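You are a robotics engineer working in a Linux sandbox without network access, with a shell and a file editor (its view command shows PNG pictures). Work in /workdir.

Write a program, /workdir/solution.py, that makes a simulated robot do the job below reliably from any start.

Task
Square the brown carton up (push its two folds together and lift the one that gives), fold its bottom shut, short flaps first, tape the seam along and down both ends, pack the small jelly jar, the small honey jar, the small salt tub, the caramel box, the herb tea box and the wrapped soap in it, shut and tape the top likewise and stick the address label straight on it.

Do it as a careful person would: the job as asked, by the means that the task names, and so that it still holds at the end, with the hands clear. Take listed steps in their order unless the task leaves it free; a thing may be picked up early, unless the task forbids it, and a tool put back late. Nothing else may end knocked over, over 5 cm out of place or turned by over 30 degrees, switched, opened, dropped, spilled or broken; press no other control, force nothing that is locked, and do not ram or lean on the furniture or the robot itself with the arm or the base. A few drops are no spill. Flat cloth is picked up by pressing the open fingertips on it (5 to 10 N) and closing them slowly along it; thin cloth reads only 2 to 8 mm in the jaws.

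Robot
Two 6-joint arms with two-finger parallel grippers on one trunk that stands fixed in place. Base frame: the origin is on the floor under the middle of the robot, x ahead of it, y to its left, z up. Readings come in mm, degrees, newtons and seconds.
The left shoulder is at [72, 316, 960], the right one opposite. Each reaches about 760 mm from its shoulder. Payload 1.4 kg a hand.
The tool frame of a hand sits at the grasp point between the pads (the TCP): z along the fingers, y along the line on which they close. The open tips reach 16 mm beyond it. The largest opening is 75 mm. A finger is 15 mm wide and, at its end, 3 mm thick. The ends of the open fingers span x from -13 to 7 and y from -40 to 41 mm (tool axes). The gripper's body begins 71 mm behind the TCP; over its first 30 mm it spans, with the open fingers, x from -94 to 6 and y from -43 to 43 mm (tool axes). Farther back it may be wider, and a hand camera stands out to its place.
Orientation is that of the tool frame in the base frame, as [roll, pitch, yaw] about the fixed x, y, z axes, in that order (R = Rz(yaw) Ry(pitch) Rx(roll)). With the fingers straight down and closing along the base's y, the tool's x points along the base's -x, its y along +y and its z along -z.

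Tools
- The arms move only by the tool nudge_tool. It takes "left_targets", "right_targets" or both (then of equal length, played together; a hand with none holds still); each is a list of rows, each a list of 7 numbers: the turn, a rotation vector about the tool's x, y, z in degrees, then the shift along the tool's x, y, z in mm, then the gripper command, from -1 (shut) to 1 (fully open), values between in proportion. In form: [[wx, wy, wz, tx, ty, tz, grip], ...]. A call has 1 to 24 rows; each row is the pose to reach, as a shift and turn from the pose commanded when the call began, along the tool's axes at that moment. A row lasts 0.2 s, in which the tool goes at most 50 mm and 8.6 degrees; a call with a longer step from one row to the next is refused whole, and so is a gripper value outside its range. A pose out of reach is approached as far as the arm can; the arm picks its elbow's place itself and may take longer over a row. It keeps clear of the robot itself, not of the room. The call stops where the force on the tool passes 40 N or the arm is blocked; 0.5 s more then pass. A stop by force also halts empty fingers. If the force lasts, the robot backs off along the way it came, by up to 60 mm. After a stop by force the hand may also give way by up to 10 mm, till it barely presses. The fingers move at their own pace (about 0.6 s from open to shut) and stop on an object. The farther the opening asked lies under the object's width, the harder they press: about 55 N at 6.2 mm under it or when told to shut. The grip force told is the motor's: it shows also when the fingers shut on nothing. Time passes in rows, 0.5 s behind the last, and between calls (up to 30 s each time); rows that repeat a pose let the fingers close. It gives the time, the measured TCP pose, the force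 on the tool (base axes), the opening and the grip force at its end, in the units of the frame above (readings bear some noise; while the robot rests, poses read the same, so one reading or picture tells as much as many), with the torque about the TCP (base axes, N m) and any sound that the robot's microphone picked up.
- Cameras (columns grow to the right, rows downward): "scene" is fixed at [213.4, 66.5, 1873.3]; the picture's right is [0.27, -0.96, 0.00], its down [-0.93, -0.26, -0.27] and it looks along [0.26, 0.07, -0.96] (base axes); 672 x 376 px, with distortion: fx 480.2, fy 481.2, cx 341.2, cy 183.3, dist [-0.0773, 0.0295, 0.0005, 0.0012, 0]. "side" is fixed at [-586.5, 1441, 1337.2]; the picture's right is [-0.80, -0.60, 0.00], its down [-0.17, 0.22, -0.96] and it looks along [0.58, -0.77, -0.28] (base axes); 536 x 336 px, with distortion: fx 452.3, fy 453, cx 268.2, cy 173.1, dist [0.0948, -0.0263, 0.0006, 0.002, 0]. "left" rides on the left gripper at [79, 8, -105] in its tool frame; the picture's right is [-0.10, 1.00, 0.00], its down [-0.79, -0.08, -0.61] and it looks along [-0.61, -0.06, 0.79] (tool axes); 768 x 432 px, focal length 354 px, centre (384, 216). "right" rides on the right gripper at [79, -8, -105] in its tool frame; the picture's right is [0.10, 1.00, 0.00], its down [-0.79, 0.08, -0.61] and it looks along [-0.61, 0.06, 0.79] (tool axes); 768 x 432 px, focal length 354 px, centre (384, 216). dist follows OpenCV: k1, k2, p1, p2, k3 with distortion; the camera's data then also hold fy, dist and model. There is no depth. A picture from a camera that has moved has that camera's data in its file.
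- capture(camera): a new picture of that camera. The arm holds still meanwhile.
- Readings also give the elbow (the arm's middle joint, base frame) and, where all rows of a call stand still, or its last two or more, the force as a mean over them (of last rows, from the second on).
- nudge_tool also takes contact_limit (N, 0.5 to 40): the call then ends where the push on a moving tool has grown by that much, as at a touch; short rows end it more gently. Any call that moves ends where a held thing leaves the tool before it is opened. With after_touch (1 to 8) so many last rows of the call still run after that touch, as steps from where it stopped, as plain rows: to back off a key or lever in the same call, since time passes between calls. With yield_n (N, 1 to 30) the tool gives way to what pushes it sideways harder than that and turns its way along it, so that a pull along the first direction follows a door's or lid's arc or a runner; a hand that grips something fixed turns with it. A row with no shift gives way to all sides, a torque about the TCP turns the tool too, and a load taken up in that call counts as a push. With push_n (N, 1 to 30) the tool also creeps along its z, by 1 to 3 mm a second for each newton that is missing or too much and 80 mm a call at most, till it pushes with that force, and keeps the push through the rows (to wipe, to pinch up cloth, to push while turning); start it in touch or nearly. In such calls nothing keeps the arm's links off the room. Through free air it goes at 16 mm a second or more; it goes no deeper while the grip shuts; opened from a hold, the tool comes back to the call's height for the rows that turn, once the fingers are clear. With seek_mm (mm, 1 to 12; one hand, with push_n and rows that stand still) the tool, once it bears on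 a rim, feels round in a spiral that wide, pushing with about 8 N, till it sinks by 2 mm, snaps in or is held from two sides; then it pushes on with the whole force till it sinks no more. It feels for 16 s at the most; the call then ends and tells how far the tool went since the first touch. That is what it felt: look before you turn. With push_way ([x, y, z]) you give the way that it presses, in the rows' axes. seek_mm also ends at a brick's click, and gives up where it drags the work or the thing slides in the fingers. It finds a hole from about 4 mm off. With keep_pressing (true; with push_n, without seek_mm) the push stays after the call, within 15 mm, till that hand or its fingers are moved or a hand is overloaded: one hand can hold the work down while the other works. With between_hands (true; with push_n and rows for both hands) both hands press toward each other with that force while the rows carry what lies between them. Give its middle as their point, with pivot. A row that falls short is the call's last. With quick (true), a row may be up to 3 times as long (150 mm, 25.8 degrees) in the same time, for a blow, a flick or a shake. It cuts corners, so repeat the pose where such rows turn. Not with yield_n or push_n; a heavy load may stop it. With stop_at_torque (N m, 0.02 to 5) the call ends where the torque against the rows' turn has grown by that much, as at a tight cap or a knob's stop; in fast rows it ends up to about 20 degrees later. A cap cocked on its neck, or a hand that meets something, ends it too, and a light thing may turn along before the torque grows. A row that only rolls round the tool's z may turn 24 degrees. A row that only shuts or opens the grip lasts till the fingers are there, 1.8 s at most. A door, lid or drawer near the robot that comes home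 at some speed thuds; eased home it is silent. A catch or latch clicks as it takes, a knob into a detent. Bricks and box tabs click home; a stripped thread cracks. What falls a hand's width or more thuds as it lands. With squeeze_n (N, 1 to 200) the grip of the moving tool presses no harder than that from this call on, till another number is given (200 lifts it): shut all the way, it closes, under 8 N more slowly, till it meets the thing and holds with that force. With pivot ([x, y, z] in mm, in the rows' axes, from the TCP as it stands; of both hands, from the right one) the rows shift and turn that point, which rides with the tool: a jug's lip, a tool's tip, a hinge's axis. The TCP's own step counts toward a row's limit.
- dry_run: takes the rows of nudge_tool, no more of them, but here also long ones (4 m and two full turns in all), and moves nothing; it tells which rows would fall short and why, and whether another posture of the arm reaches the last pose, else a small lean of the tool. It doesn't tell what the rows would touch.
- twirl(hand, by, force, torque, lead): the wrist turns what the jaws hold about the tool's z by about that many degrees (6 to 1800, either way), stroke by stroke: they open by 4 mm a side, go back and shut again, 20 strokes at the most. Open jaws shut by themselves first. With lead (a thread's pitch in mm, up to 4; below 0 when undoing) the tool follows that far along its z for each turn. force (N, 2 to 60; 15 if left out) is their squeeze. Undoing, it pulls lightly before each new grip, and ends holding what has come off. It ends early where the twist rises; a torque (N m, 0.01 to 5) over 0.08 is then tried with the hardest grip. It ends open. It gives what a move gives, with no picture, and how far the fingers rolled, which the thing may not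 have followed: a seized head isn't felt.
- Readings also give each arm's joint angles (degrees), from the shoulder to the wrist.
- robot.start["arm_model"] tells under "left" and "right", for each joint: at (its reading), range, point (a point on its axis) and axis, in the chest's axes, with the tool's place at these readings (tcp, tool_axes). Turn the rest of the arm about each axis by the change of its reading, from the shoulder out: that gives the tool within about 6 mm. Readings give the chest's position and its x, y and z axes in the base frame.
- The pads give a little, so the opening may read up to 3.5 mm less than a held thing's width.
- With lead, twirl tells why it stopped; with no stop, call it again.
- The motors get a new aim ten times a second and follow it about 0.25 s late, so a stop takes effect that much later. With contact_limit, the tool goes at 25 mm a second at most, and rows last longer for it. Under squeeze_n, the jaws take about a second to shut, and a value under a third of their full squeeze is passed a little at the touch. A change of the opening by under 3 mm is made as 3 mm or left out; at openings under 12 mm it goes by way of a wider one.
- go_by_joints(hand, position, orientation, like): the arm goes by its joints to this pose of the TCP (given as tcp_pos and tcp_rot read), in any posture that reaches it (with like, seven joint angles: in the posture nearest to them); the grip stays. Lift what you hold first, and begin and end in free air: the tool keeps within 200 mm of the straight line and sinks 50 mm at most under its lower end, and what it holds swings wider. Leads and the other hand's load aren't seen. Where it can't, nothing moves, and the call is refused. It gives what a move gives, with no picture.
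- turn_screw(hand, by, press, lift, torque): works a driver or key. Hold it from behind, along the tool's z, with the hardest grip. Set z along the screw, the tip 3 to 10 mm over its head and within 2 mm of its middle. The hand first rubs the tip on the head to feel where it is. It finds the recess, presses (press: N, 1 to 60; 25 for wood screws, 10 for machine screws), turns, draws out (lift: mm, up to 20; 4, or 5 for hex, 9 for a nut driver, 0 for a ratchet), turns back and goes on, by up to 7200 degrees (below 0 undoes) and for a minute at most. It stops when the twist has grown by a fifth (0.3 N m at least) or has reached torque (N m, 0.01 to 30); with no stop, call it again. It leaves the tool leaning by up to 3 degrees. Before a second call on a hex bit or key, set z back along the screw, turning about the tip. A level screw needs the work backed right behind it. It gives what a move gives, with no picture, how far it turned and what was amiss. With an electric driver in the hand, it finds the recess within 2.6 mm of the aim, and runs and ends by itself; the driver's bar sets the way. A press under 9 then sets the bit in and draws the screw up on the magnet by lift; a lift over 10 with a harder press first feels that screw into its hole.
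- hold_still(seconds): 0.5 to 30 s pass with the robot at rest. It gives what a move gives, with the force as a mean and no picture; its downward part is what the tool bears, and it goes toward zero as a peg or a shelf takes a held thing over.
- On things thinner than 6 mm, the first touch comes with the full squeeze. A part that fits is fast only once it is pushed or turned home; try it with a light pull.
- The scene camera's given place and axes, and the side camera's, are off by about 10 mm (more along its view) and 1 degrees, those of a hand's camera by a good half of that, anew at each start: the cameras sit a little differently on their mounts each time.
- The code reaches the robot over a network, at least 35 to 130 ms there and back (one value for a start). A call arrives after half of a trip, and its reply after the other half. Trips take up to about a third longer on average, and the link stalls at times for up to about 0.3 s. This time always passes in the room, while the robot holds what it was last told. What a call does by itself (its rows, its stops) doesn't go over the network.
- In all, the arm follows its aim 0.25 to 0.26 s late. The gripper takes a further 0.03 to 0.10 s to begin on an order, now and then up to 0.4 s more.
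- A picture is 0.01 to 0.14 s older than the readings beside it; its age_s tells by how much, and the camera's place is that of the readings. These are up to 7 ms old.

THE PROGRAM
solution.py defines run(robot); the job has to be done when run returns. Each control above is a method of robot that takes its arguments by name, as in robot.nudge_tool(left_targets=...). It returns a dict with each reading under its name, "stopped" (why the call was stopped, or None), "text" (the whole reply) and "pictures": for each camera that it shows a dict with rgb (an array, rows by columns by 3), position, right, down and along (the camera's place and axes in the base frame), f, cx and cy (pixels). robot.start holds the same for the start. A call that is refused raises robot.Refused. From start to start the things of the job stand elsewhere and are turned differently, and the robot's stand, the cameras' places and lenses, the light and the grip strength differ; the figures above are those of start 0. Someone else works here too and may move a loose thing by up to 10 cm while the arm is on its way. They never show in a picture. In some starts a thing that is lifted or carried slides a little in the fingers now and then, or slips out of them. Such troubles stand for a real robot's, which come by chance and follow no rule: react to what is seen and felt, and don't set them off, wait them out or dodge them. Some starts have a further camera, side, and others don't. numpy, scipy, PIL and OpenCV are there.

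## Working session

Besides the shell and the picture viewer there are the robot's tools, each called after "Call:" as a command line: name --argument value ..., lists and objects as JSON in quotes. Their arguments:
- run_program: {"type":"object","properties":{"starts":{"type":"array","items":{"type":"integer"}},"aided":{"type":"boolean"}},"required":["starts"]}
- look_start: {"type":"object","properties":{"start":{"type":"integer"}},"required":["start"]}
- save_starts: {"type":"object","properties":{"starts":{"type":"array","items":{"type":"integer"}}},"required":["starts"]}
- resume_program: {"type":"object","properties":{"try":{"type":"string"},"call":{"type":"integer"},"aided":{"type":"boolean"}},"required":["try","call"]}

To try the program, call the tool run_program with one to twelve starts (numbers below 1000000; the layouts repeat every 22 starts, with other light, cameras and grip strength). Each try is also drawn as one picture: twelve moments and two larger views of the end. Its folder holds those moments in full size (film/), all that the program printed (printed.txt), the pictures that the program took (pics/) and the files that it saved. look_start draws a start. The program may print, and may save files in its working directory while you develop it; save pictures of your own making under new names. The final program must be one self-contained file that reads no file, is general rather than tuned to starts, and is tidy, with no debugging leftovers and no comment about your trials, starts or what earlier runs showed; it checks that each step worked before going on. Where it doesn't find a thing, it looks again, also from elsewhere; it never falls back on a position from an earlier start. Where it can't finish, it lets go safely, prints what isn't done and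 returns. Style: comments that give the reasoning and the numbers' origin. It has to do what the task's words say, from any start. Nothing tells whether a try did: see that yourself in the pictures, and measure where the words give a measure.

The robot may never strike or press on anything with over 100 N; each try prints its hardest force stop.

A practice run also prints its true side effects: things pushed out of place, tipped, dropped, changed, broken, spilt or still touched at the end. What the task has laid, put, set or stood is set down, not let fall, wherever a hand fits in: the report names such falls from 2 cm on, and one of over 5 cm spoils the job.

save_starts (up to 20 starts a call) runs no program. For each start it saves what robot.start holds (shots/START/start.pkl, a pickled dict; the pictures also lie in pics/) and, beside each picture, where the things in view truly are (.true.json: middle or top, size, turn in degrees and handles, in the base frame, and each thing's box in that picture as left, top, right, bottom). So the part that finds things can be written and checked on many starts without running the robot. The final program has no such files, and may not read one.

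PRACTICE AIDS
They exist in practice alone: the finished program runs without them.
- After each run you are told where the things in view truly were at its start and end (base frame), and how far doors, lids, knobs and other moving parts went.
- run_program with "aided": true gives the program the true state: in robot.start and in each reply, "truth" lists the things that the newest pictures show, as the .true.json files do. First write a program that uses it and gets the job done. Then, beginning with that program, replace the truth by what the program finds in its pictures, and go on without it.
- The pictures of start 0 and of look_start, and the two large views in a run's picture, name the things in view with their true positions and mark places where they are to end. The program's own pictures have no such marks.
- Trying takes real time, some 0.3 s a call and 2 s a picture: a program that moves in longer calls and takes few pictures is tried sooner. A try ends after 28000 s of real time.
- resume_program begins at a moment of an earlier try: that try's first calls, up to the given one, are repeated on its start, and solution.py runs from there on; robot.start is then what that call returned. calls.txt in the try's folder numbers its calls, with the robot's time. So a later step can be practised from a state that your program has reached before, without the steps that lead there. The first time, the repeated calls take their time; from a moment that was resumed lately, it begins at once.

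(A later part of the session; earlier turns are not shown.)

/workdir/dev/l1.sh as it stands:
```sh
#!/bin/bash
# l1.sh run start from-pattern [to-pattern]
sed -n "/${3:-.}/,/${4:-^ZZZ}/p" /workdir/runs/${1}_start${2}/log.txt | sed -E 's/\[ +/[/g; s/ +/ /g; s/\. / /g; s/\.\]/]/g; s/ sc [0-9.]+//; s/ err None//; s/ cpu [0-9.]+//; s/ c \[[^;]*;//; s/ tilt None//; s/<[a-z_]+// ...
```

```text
start 16: the program ran to its end; ended at 270 s after 180 calls; force stops 0; side effects: parcel left bottom is still touched; parcel back bottom is still touched; picture: runs/096_start16/film.png
truly, at the start (base frame, mm): brown carton middle [555.0, 119.0, 722.0], turned -107.0 degrees; small jelly jar middle [539.0, 518.0, 751.0], turned -166.0 degrees; brown carton inside top [512.0, 132.0, 798.0], turned -107.0 degrees; small honey jar middle [384.0, 335.0, 751.0], turned -179.0 degrees; small salt tub middle [412.0, 531.0, 750.0], turned 56.0 degrees; caramel box middle [450.0, -200.0, 750.0], turned -94.0 degrees; herb tea box middle [382.0, -212.0, 752.0], turned 163.0 degrees; wrapped soap middle [409.0, -370.0, 737.0], turned -78.0 degrees; address label middle [605.0, 385.0, 795.0], turned -90.0 degrees; brown carton back bottom flap middle [426.0, 1.0, 731.0], turned to 0.0 degrees (shut 90.0, open 0.0); brown carton left bottom flap middle [484.0, 177.0, 728.0], turned to 0.0 degrees (shut 90.0, open 0.0); brown carton front bottom flap middle [470.0, 145.0, 722.0], turned to 0.0 degrees (shut 90.0, open 0.0); brown carton back wall middle [511.0, -25.0, 731.0], turned to 178.0 degrees (shut 90.0, open 0.0); brown carton left wall middle [565.0, 152.0, 728.0], turned to 2.0 degrees (shut 90.0, open 0.0); brown carton back top flap middle [596.0, -51.0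, 731.0], turned to 0.0 degrees (shut 90.0, open 0.0); label feeder middle [631.0, 385.0, 757.0], turned -90.0 degrees
truly, at the end (base frame, mm): brown carton middle [412.0, -98.0, 845.0], turned -45.0 degrees; small jelly jar middle [539.0, 518.0, 751.0], turned -166.0 degrees; brown carton inside top [456.0, -55.0, 908.0], turned -45.0 degrees; small honey jar middle [384.0, 335.0, 751.0], turned -179.0 degrees; small salt tub middle [412.0, 531.0, 750.0], turned 56.0 degrees; caramel box middle [486.0, -313.0, 750.0], turned -94.0 degrees; herb tea box middle [459.0, -477.0, 752.0], turned 164.0 degrees; wrapped soap middle [409.0, -370.0, 737.0], turned -78.0 degrees; address label middle [605.0, 385.0, 795.0], turned -90.0 degrees; brown carton back bottom flap middle [497.0, -23.0, 967.0], turned to 16.7 degrees (shut 90.0, open 0.0); brown carton left bottom flap middle [403.0, 5.0, 886.0], turned to 130.4 degrees (shut 90.0, open 0.0); brown carton left wall middle [388.0, 31.0, 866.0], turned to 87.2 degrees (shut 90.0, open 0.0); brown carton right bottom flap middle [514.0, -108.0, 900.0], turned to 106.4 degrees (shut 90.0, open 0.0); brown carton back wall middle [521.0, 1.0, 886.0], turned to 92.8 degrees (shut 90.0, open 0.0); brown carton front bottom flap middle [395.0, -115.0, 930.0], turned to -0.2 degrees (shut 90.0, open 0.0); brown carton right wall middle [546.0, -128.0, 865.0], turned to 87.2 degrees (shut 90.0, open 0.0)
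truly, parts that move: brown carton back bottom flap turns from 90 (shut) to 0 (open) degrees: 0 at the start, -0.9 to 18.8 on the way, 16.7 at the end; brown carton left bottom flap turns from 90 (shut) to 0 (open) degrees: 0 at the start, -5 to 150.2 on the way, 130.4 at the end; brown carton front bottom flap turns from 90 (shut) to 0 (open) degrees: 0 at the start, -0.2 to 0.6 on the way, -0.2 at the end; brown carton back wall turns from 90 (shut) to 0 (open) degrees: 178 at the start, 45 to 178 on the way, 92.8 at the end; brown carton left wall turns from 90 (shut) to 0 (open) degrees: 2 at the start, 2 to 135 on the way, 87.2 at the end; brown carton back top flap turns from 90 (shut) to 0 (open) degrees: 0 at the start, 0 to 0 on the way, 0 at the end; brown carton right bottom flap turns from 90 (shut) to 0 (open) degrees: -0 at the start, -0 to 119.5 on the way, 106.4 at the end; brown carton right wall turns from 90 (shut) to 0 (open) degrees: 2 at the start, 2 to 135 on the way, 87.2 at the end
FAILED twist Failed('the long flap is not in the fingers')

start 17: the program ran to its end; ended at 293 s after 221 calls; force stops 0; side effects: parcel front bottom is still touched; picture: runs/096_start17/film.png
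truly, at the start (base frame, mm): brown carton middle [485.0, 75.0, 722.0], turned -90.0 degrees; small jelly jar middle [433.0, 266.0, 751.0], turned -35.0 degrees; brown carton inside top [440.0, 75.0, 798.0], turned -90.0 degrees; small honey jar middle [507.0, 452.0, 751.0], turned -70.0 degrees; small salt tub middle [341.0, 399.0, 750.0], turned 109.0 degrees; caramel box middle [333.0, -496.0, 750.0], turned 93.0 degrees; herb tea box middle [327.0, -334.0, 752.0], turned -88.0 degrees; wrapped soap middle [347.0, -421.0, 737.0], turned 63.0 degrees; address label middle [555.0, 335.0, 795.0], turned -90.0 degrees; brown carton back bottom flap middle [396.0, -75.0, 731.0], turned to 0.0 degrees (shut 90.0, open 0.0); brown carton left bottom flap middle [400.0, 110.0, 728.0], turned to 0.0 degrees (shut 90.0, open 0.0); brown carton front bottom flap middle [396.0, 75.0, 722.0], turned to 0.0 degrees (shut 90.0, open 0.0); brown carton back wall middle [485.0, -75.0, 731.0], turned to 178.0 degrees (shut 90.0, open 0.0); brown carton left wall middle [485.0, 110.0, 728.0], turned to 2.0 degrees (shut 90.0, open 0.0); label feeder middle [581.0, 335.0, 757.0], turned -90.0 degrees; brown carton back top flap middle [574.0, -75.0, 731.0], turned to 0.0 degrees (shut 90.0, open 0.0)
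truly, at the end (base frame, mm): brown carton middle [390.0, 1.0, 875.0], turned -62.0 degrees; small jelly jar middle [358.0, 278.0, 751.0], turned -36.0 degrees; brown carton inside top [429.0, 22.0, 799.0], turned -62.0 degrees; small honey jar middle [507.0, 452.0, 751.0], turned -70.0 degrees; small salt tub middle [341.0, 399.0, 750.0], turned 109.0 degrees; caramel box middle [333.0, -496.0, 750.0], turned 93.0 degrees; herb tea box middle [327.0, -334.0, 752.0], turned -88.0 degrees; wrapped soap middle [347.0, -421.0, 737.0], turned 63.0 degrees; address label middle [555.0, 335.0, 795.0], turned -90.0 degrees; brown carton front bottom flap middle [468.0, 43.0, 875.0], turned to 1.1 degrees (shut 90.0, open 0.0); brown carton left bottom flap middle [408.0, 94.0, 800.0], turned to 71.0 degrees (shut 90.0, open 0.0); brown carton left wall middle [339.0, 98.0, 798.0], turned to 88.2 degrees (shut 90.0, open 0.0); brown carton front top flap middle [311.0, -41.0, 874.0], turned to 1.5 degrees (shut 90.0, open 0.0); brown carton back bottom flap middle [470.0, 39.0, 722.0], turned to 0.7 degrees (shut 90.0, open 0.0); brown carton right wall middle [443.0, -100.0, 799.0], turned to 88.2 degrees (shut 90.0, open 0.0); brown carton back wall middle [392.0, -3.0, 722.0], turned to 91.8 degrees (shut 90.0, open 0.0)
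truly, parts that move: brown carton back bottom flap turns from 90 (shut) to 0 (open) degrees: 0 at the start, -1.7 to 2.8 on the way, 0.7 at the end; brown carton left bottom flap turns from 90 (shut) to 0 (open) degrees: 0 at the start, -4.8 to 121.8 on the way, 71 at the end; brown carton front bottom flap turns from 90 (shut) to 0 (open) degrees: 0 at the start, -0.6 to 1.2 on the way, 1.1 at the end; brown carton back wall turns from 90 (shut) to 0 (open) degrees: 178 at the start, 45 to 178 on the way, 91.8 at the end; brown carton left wall turns from 90 (shut) to 0 (open) degrees: 2 at the start, 2 to 135 on the way, 88.2 at the end; brown carton back top flap turns from 90 (shut) to 0 (open) degrees: 0 at the start, 0 to 2.1 on the way, 2.1 at the end; brown carton right bottom flap turns from 90 (shut) to 0 (open) degrees: -0 at the start, -0 to 114.4 on the way, 58.3 at the end; brown carton right wall turns from 90 (shut) to 0 (open) degrees: 2 at the start, 2 to 135 on the way, 88.2 at the end
FAILED twist Failed('the long flap is not in the fingers')

start 18: the program ran to its end; ended at 244 s after 153 calls; force stops 0; side effects: none; picture: runs/096_start18/film.png
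truly, at the start (base frame, mm): brown carton middle [401.0, -1.0, 722.0], turned -63.0 degrees; small jelly jar middle [445.0, 200.0, 751.0], turned -51.0 degrees; brown carton inside top [361.0, -22.0, 798.0], turned -63.0 degrees; small honey jar middle [308.0, 252.0, 751.0], turned -37.0 degrees; small salt tub middle [325.0, 332.0, 750.0], turned -88.0 degrees; caramel box middle [330.0, -249.0, 750.0], turned -175.0 degrees; herb tea box middle [310.0, -385.0, 752.0], turned -171.0 degrees; wrapped soap middle [309.0, -497.0, 737.0], turned 147.0 degrees; address label middle [524.0, 322.0, 795.0], turned -61.0 degrees; brown carton back bottom flap middle [391.0, -175.0, 731.0], turned to 0.0 degrees (shut 90.0, open 0.0); brown carton front bottom flap middle [322.0, -42.0, 722.0], turned to 0.0 degrees (shut 90.0, open 0.0); brown carton left bottom flap middle [309.0, -9.0, 728.0], turned to 0.0 degrees (shut 90.0, open 0.0); brown carton left wall middle [385.0, 30.0, 728.0], turned to 2.0 degrees (shut 90.0, open 0.0); brown carton left top flap middle [460.0, 69.0, 728.0], turned to 0.0 degrees (shut 90.0, open 0.0); brown carton back wall middle [470.0, -134.0, 731.0], turned to 178.0 degrees (shut 90.0, open 0.0); brown carton front top flap middle [480.0, 39.0, 722.0], turned to 0.0 degrees (shut 90.0, open 0.0)
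truly, at the end (base frame, mm): brown carton middle [491.0, 4.0, 722.0], turned -103.0 degrees; small jelly jar middle [417.0, 432.0, 751.0], turned -51.0 degrees; brown carton inside top [448.0, 15.0, 798.0], turned -103.0 degrees; small honey jar middle [308.0, 252.0, 751.0], turned -37.0 degrees; small salt tub middle [325.0, 332.0, 750.0], turned -88.0 degrees; caramel box middle [339.0, -606.0, 750.0], turned -175.0 degrees; herb tea box middle [310.0, -385.0, 752.0], turned -171.0 degrees; wrapped soap middle [309.0, -497.0, 737.0], turned 147.0 degrees; address label middle [524.0, 322.0, 795.0], turned -61.0 degrees; brown carton left bottom flap middle [433.0, 129.0, 799.0], turned to 0.4 degrees (shut 90.0, open 0.0); brown carton front bottom flap middle [405.0, 25.0, 722.0], turned to 0.1 degrees (shut 90.0, open 0.0); brown carton back bottom flap middle [403.0, 19.0, 874.0], turned to 1.4 degrees (shut 90.0, open 0.0); brown carton left wall middle [516.0, 110.0, 799.0], turned to 87.6 degrees (shut 90.0, open 0.0); brown carton right bottom flap middle [382.0, -88.0, 798.0], turned to -0.0 degrees (shut 90.0, open 0.0); brown carton back wall middle [490.0, -1.0, 875.0], turned to 92.4 degrees (shut 90.0, open 0.0); brown carton left top flap middle [598.0, 91.0, 799.0], turned to 0.7 degrees (shut 90.0, open 0.0)
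truly, parts that move: brown carton back bottom flap turns from 90 (shut) to 0 (open) degrees: 0 at the start, 0 to 1.4 on the way, 1.4 at the end; brown carton front bottom flap turns from 90 (shut) to 0 (open) degrees: 0 at the start, 0 to 0.1 on the way, 0.1 at the end; brown carton left bottom flap turns from 90 (shut) to 0 (open) degrees: 0 at the start, 0 to 0.4 on the way, 0.4 at the end; brown carton left wall turns from 90 (shut) to 0 (open) degrees: 2 at the start, 2 to 135 on the way, 87.6 at the end; brown carton left top flap turns from 90 (shut) to 0 (open) degrees: 0 at the start, 0 to 0.7 on the way, 0.7 at the end; brown carton back wall turns from 90 (shut) to 0 (open) degrees: 178 at the start, 45 to 178 on the way, 92.4 at the end; brown carton front top flap turns from 90 (shut) to 0 (open) degrees: 0 at the start, 0 to 0 on the way, 0 at the end; brown carton right bottom flap turns from 90 (shut) to 0 (open) degrees: -0 at the start, -0 to -0 on the way, -0 at the end
FAILED stand Failed('the left arm was stopped on its way')

start 19: the program ran to its end; ended at 289 s after 195 calls; force stops 0; side effects: parcel left bottom is still touched; parcel back bottom is still touched; picture: runs/096_start19/film.png
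truly, at the start (base frame, mm): brown carton middle [435.0, 75.0, 722.0], turned -90.0 degrees; small jelly jar middle [362.0, 387.0, 751.0], turned 56.0 degrees; brown carton inside top [390.0, 75.0, 798.0], turned -90.0 degrees; small honey jar middle [395.0, 480.0, 751.0], turned 140.0 degrees; small salt tub middle [480.0, 237.0, 750.0], turned -178.0 degrees; caramel box middle [290.0, -399.0, 750.0], turned 2.0 degrees; herb tea box middle [350.0, -337.0, 752.0], turned -87.0 degrees; wrapped soap middle [277.0, -161.0, 737.0], turned -93.0 degrees; address label middle [505.0, 335.0, 795.0], turned -90.0 degrees; brown carton back bottom flap middle [346.0, -75.0, 731.0], turned to 0.0 degrees (shut 90.0, open 0.0); brown carton left bottom flap middle [350.0, 110.0, 728.0], turned to 0.0 degrees (shut 90.0, open 0.0); brown carton back wall middle [435.0, -75.0, 731.0], turned to 178.0 degrees (shut 90.0, open 0.0); brown carton left wall middle [435.0, 110.0, 728.0], turned to 2.0 degrees (shut 90.0, open 0.0); brown carton front bottom flap middle [346.0, 75.0, 722.0], turned to 0.0 degrees (shut 90.0, open 0.0); brown carton back top flap middle [524.0, -75.0, 731.0], turned to 0.0 degrees (shut 90.0, open 0.0); label feeder middle [531.0, 335.0, 757.0], turned -90.0 degrees
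truly, at the end (base frame, mm): brown carton middle [392.0, -95.0, 843.0], turned -48.0 degrees; small jelly jar middle [362.0, 387.0, 751.0], turned 56.0 degrees; brown carton inside top [436.0, -61.0, 912.0], turned -48.0 degrees; small honey jar middle [395.0, 480.0, 751.0], turned 140.0 degrees; small salt tub middle [301.0, 570.0, 750.0], turned -179.0 degrees; caramel box middle [290.0, -399.0, 750.0], turned 2.0 degrees; herb tea box middle [350.0, -337.0, 752.0], turned -87.0 degrees; wrapped soap middle [351.0, -497.0, 737.0], turned -93.0 degrees; address label middle [505.0, 335.0, 795.0], turned -90.0 degrees; brown carton back bottom flap middle [481.0, -35.0, 978.0], turned to 7.2 degrees (shut 90.0, open 0.0); brown carton left bottom flap middle [388.0, 2.0, 897.0], turned to 125.7 degrees (shut 90.0, open 0.0); brown carton back wall middle [505.0, -7.0, 898.0], turned to 92.6 degrees (shut 90.0, open 0.0); brown carton left wall middle [375.0, 33.0, 877.0], turned to 87.4 degrees (shut 90.0, open 0.0); brown carton right bottom flap middle [487.0, -119.0, 912.0], turned to 87.5 degrees (shut 90.0, open 0.0); brown carton left top flap middle [395.0, 56.0, 798.0], turned to 1.0 degrees (shut 90.0, open 0.0); brown carton back top flap middle [526.0, 17.0, 815.0], turned to 1.3 degrees (shut 90.0, open 0.0)
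truly, parts that move: brown carton back bottom flap turns from 90 (shut) to 0 (open) degrees: 0 at the start, -1.6 to 15.5 on the way, 7.2 at the end; brown carton left bottom flap turns from 90 (shut) to 0 (open) degrees: 0 at the start, -3.2 to 135.7 on the way, 125.7 at the end; brown carton back wall turns from 90 (shut) to 0 (open) degrees: 178 at the start, 45 to 178 on the way, 92.6 at the end; brown carton left wall turns from 90 (shut) to 0 (open) degrees: 2 at the start, 2 to 135 on the way, 87.4 at the end; brown carton front bottom flap turns from 90 (shut) to 0 (open) degrees: 0 at the start, -0.8 to 0.9 on the way, -0.8 at the end; brown carton back top flap turns from 90 (shut) to 0 (open) degrees: 0 at the start, 0 to 1.3 on the way, 1.3 at the end; brown carton right bottom flap turns from 90 (shut) to 0 (open) degrees: -0 at the start, -0 to 115.8 on the way, 87.5 at the end; brown carton right top flap turns from 90 (shut) to 0 (open) degrees: -0 at the start, -0 to -0 on the way, -0 at the end
FAILED twist Failed('the long flap is not in the fingers')

start 20: the program ran to its end; ended at 572 s after 406 calls; force stops 0; side effects: parcel right bottom is still touched; parcel left bottom is still touched; parcel back bottom is still touched; picture: runs/096_start20/film.png
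truly, at the start (base frame, mm): brown carton middle [563.0, 107.0, 722.0], turned -90.0 degrees; small jelly jar middle [356.0, 400.0, 751.0], turned -65.0 degrees; brown carton inside top [518.0, 106.0, 798.0], turned -90.0 degrees; small honey jar middle [409.0, 287.0, 751.0], turned 95.0 degrees; small salt tub middle [439.0, 444.0, 750.0], turned 81.0 degrees; caramel box middle [404.0, -231.0, 750.0], turned 114.0 degrees; herb tea box middle [364.0, -42.0, 752.0], turned 25.0 degrees; wrapped soap middle [388.0, -375.0, 737.0], turned 30.0 degrees; address label middle [553.0, 422.0, 795.0], turned -73.0 degrees; brown carton left bottom flap middle [478.0, 141.0, 728.0], turned to 0.0 degrees (shut 90.0, open 0.0); brown carton back bottom flap middle [475.0, -44.0, 731.0], turned to 0.0 degrees (shut 90.0, open 0.0); brown carton right bottom flap middle [480.0, -79.0, 724.0], turned to -0.0 degrees (shut 90.0, open 0.0); brown carton front bottom flap middle [474.0, 106.0, 722.0], turned to 0.0 degrees (shut 90.0, open 0.0); brown carton left wall middle [563.0, 142.0, 728.0], turned to 2.0 degrees (shut 90.0, open 0.0); brown carton back wall middle [564.0, -43.0, 731.0], turned to 178.0 degrees (shut 90.0, open 0.0); label feeder middle [578.0, 430.0, 757.0], turned -73.0 degrees
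truly, at the end (base frame, mm): brown carton middle [351.0, 258.0, 1020.0], turned -36.0 degrees; small jelly jar middle [356.0, 400.0, 751.0], turned -65.0 degrees; brown carton inside top [403.0, 328.0, 1004.0], turned -36.0 degrees; small honey jar middle [444.0, 307.0, 751.0], turned 94.0 degrees; small salt tub middle [439.0, 444.0, 750.0], turned 81.0 degrees; caramel box middle [378.0, -507.0, 750.0], turned 114.0 degrees; herb tea box middle [454.0, -465.0, 752.0], turned 25.0 degrees; wrapped soap middle [388.0, -375.0, 737.0], turned 30.0 degrees; address label middle [553.0, 422.0, 795.0], turned -73.0 degrees; brown carton back top flap middle [394.0, 296.0, 856.0], turned to 5.1 degrees (shut 90.0, open 0.0); brown carton left bottom flap middle [331.0, 365.0, 982.0], turned to 124.9 degrees (shut 90.0, open 0.0); brown carton back wall middle [425.0, 349.0, 920.0], turned to 89.3 degrees (shut 90.0, open 0.0); brown carton front top flap middle [322.0, 208.0, 953.0], turned to 0.3 degrees (shut 90.0, open 0.0); brown carton left top flap middle [270.0, 320.0, 896.0], turned to 0.4 degrees (shut 90.0, open 0.0); brown carton left wall middle [297.0, 368.0, 960.0], turned to 90.6 degrees (shut 90.0, open 0.0); brown carton right bottom flap middle [466.0, 291.0, 1019.0], turned to 77.7 degrees (shut 90.0, open 0.0)
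truly, parts that move: brown carton left bottom flap turns from 90 (shut) to 0 (open) degrees: 0 at the start, -5.1 to 136.9 on the way, 124.9 at the end; brown carton back bottom flap turns from 90 (shut) to 0 (open) degrees: 0 at the start, -1.4 to 58.7 on the way, 17.7 at the end; brown carton right bottom flap turns from 90 (shut) to 0 (open) degrees: -0 at the start, -0 to 126.7 on the way, 77.7 at the end; brown carton front bottom flap turns from 90 (shut) to 0 (open) degrees: 0 at the start, 0 to 33.5 on the way, 13.6 at the end; brown carton left wall turns from 90 (shut) to 0 (open) degrees: 2 at the start, 2 to 135 on the way, 90.6 at the end; brown carton back wall turns from 90 (shut) to 0 (open) degrees: 178 at the start, 45 to 178 on the way, 89.3 at the end; brown carton right wall turns from 90 (shut) to 0 (open) degrees: 2 at the start, 2 to 135 on the way, 89.8 at the end; brown carton back top flap turns from 90 (shut) to 0 (open) degrees: 0 at the start, 0 to 6.2 on the way, 5.1 at the end
FAILED seal Failed('the carton is not to be seen')

start 21: the program ran to its end; ended at 292 s after 190 calls; force stops 0; side effects: parcel left bottom is still touched; parcel back bottom is still touched; picture: runs/096_start21/film.png
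truly, at the start (base frame, mm): small jelly jar middle [390.0, 220.0, 751.0], turned 56.0 degrees; brown carton inside top [543.0, 230.0, 798.0], turned -123.0 degrees; small honey jar middle [477.0, 449.0, 751.0], turned -73.0 degrees; small salt tub middle [429.0, 598.0, 750.0], turned 85.0 degrees; caramel box middle [467.0, -246.0, 750.0], turned -179.0 degrees; herb tea box middle [449.0, -97.0, 752.0], turned -165.0 degrees; wrapped soap middle [432.0, -338.0, 737.0], turned 91.0 degrees; address label middle [676.0, 423.0, 795.0], turned -74.0 degrees; brown carton back bottom flap middle [424.0, 128.0, 731.0], turned to 0.0 degrees (shut 90.0, open 0.0); brown carton right bottom flap middle [409.0, 96.0, 724.0], turned to -0.0 degrees (shut 90.0, open 0.0); brown carton front bottom flap middle [505.0, 254.0, 722.0], turned to 0.0 degrees (shut 90.0, open 0.0); brown carton left bottom flap middle [528.0, 281.0, 728.0], turned to 0.0 degrees (shut 90.0, open 0.0); red tape gun middle [656.0, -286.0, 749.0], turned 52.0 degrees; brown carton back wall middle [499.0, 80.0, 731.0], turned to 178.0 degrees (shut 90.0, open 0.0); brown carton left wall middle [599.0, 235.0, 728.0], turned to 2.0 degrees (shut 90.0, open 0.0)
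truly, at the end (base frame, mm): brown carton middle [444.0, -97.0, 838.0], turned -37.0 degrees; small jelly jar middle [402.0, 331.0, 751.0], turned 58.0 degrees; brown carton inside top [473.0, -57.0, 911.0], turned -37.0 degrees; small honey jar middle [477.0, 449.0, 751.0], turned -73.0 degrees; small salt tub middle [429.0, 598.0, 750.0], turned 85.0 degrees; caramel box middle [516.0, -317.0, 750.0], turned -177.0 degrees; herb tea box middle [454.0, -454.0, 752.0], turned -164.0 degrees; wrapped soap middle [432.0, -338.0, 737.0], turned 91.0 degrees; address label middle [676.0, 423.0, 795.0], turned -74.0 degrees; brown carton back bottom flap middle [504.0, -25.0, 979.0], turned to 12.5 degrees (shut 90.0, open 0.0); brown carton left bottom flap middle [417.0, -6.0, 893.0], turned to 121.7 degrees (shut 90.0, open 0.0); brown carton left wall middle [398.0, 24.0, 869.0], turned to 87.6 degrees (shut 90.0, open 0.0); brown carton back wall middle [532.0, 10.0, 903.0], turned to 92.4 degrees (shut 90.0, open 0.0); brown carton right bottom flap middle [534.0, -103.0, 916.0], turned to 87.5 degrees (shut 90.0, open 0.0); brown carton front bottom flap middle [420.0, -127.0, 918.0], turned to 0.8 degrees (shut 90.0, open 0.0); brown carton left top flap middle [422.0, 52.0, 793.0], turned to 1.2 degrees (shut 90.0, open 0.0)
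truly, parts that move: brown carton back bottom flap turns from 90 (shut) to 0 (open) degrees: 0 at the start, -1.4 to 16.4 on the way, 12.5 at the end; brown carton right bottom flap turns from 90 (shut) to 0 (open) degrees: -0 at the start, -0 to 121.6 on the way, 87.5 at the end; brown carton front bottom flap turns from 90 (shut) to 0 (open) degrees: 0 at the start, -0.4 to 0.8 on the way, 0.8 at the end; brown carton left bottom flap turns from 90 (shut) to 0 (open) degrees: 0 at the start, -4.8 to 134.1 on the way, 121.7 at the end; brown carton back wall turns from 90 (shut) to 0 (open) degrees: 178 at the start, 45 to 178 on the way, 92.4 at the end; brown carton left wall turns from 90 (shut) to 0 (open) degrees: 2 at the start, 2 to 135 on the way, 87.6 at the end; brown carton right top flap turns from 90 (shut) to 0 (open) degrees: -0 at the start, -0 to -0 on the way, -0 at the end; brown carton right wall turns from 90 (shut) to 0 (open) degrees: 2 at the start, 2 to 135 on the way, 87.4 at the end
FAILED twist Failed('the long flap is not in the fingers')
```

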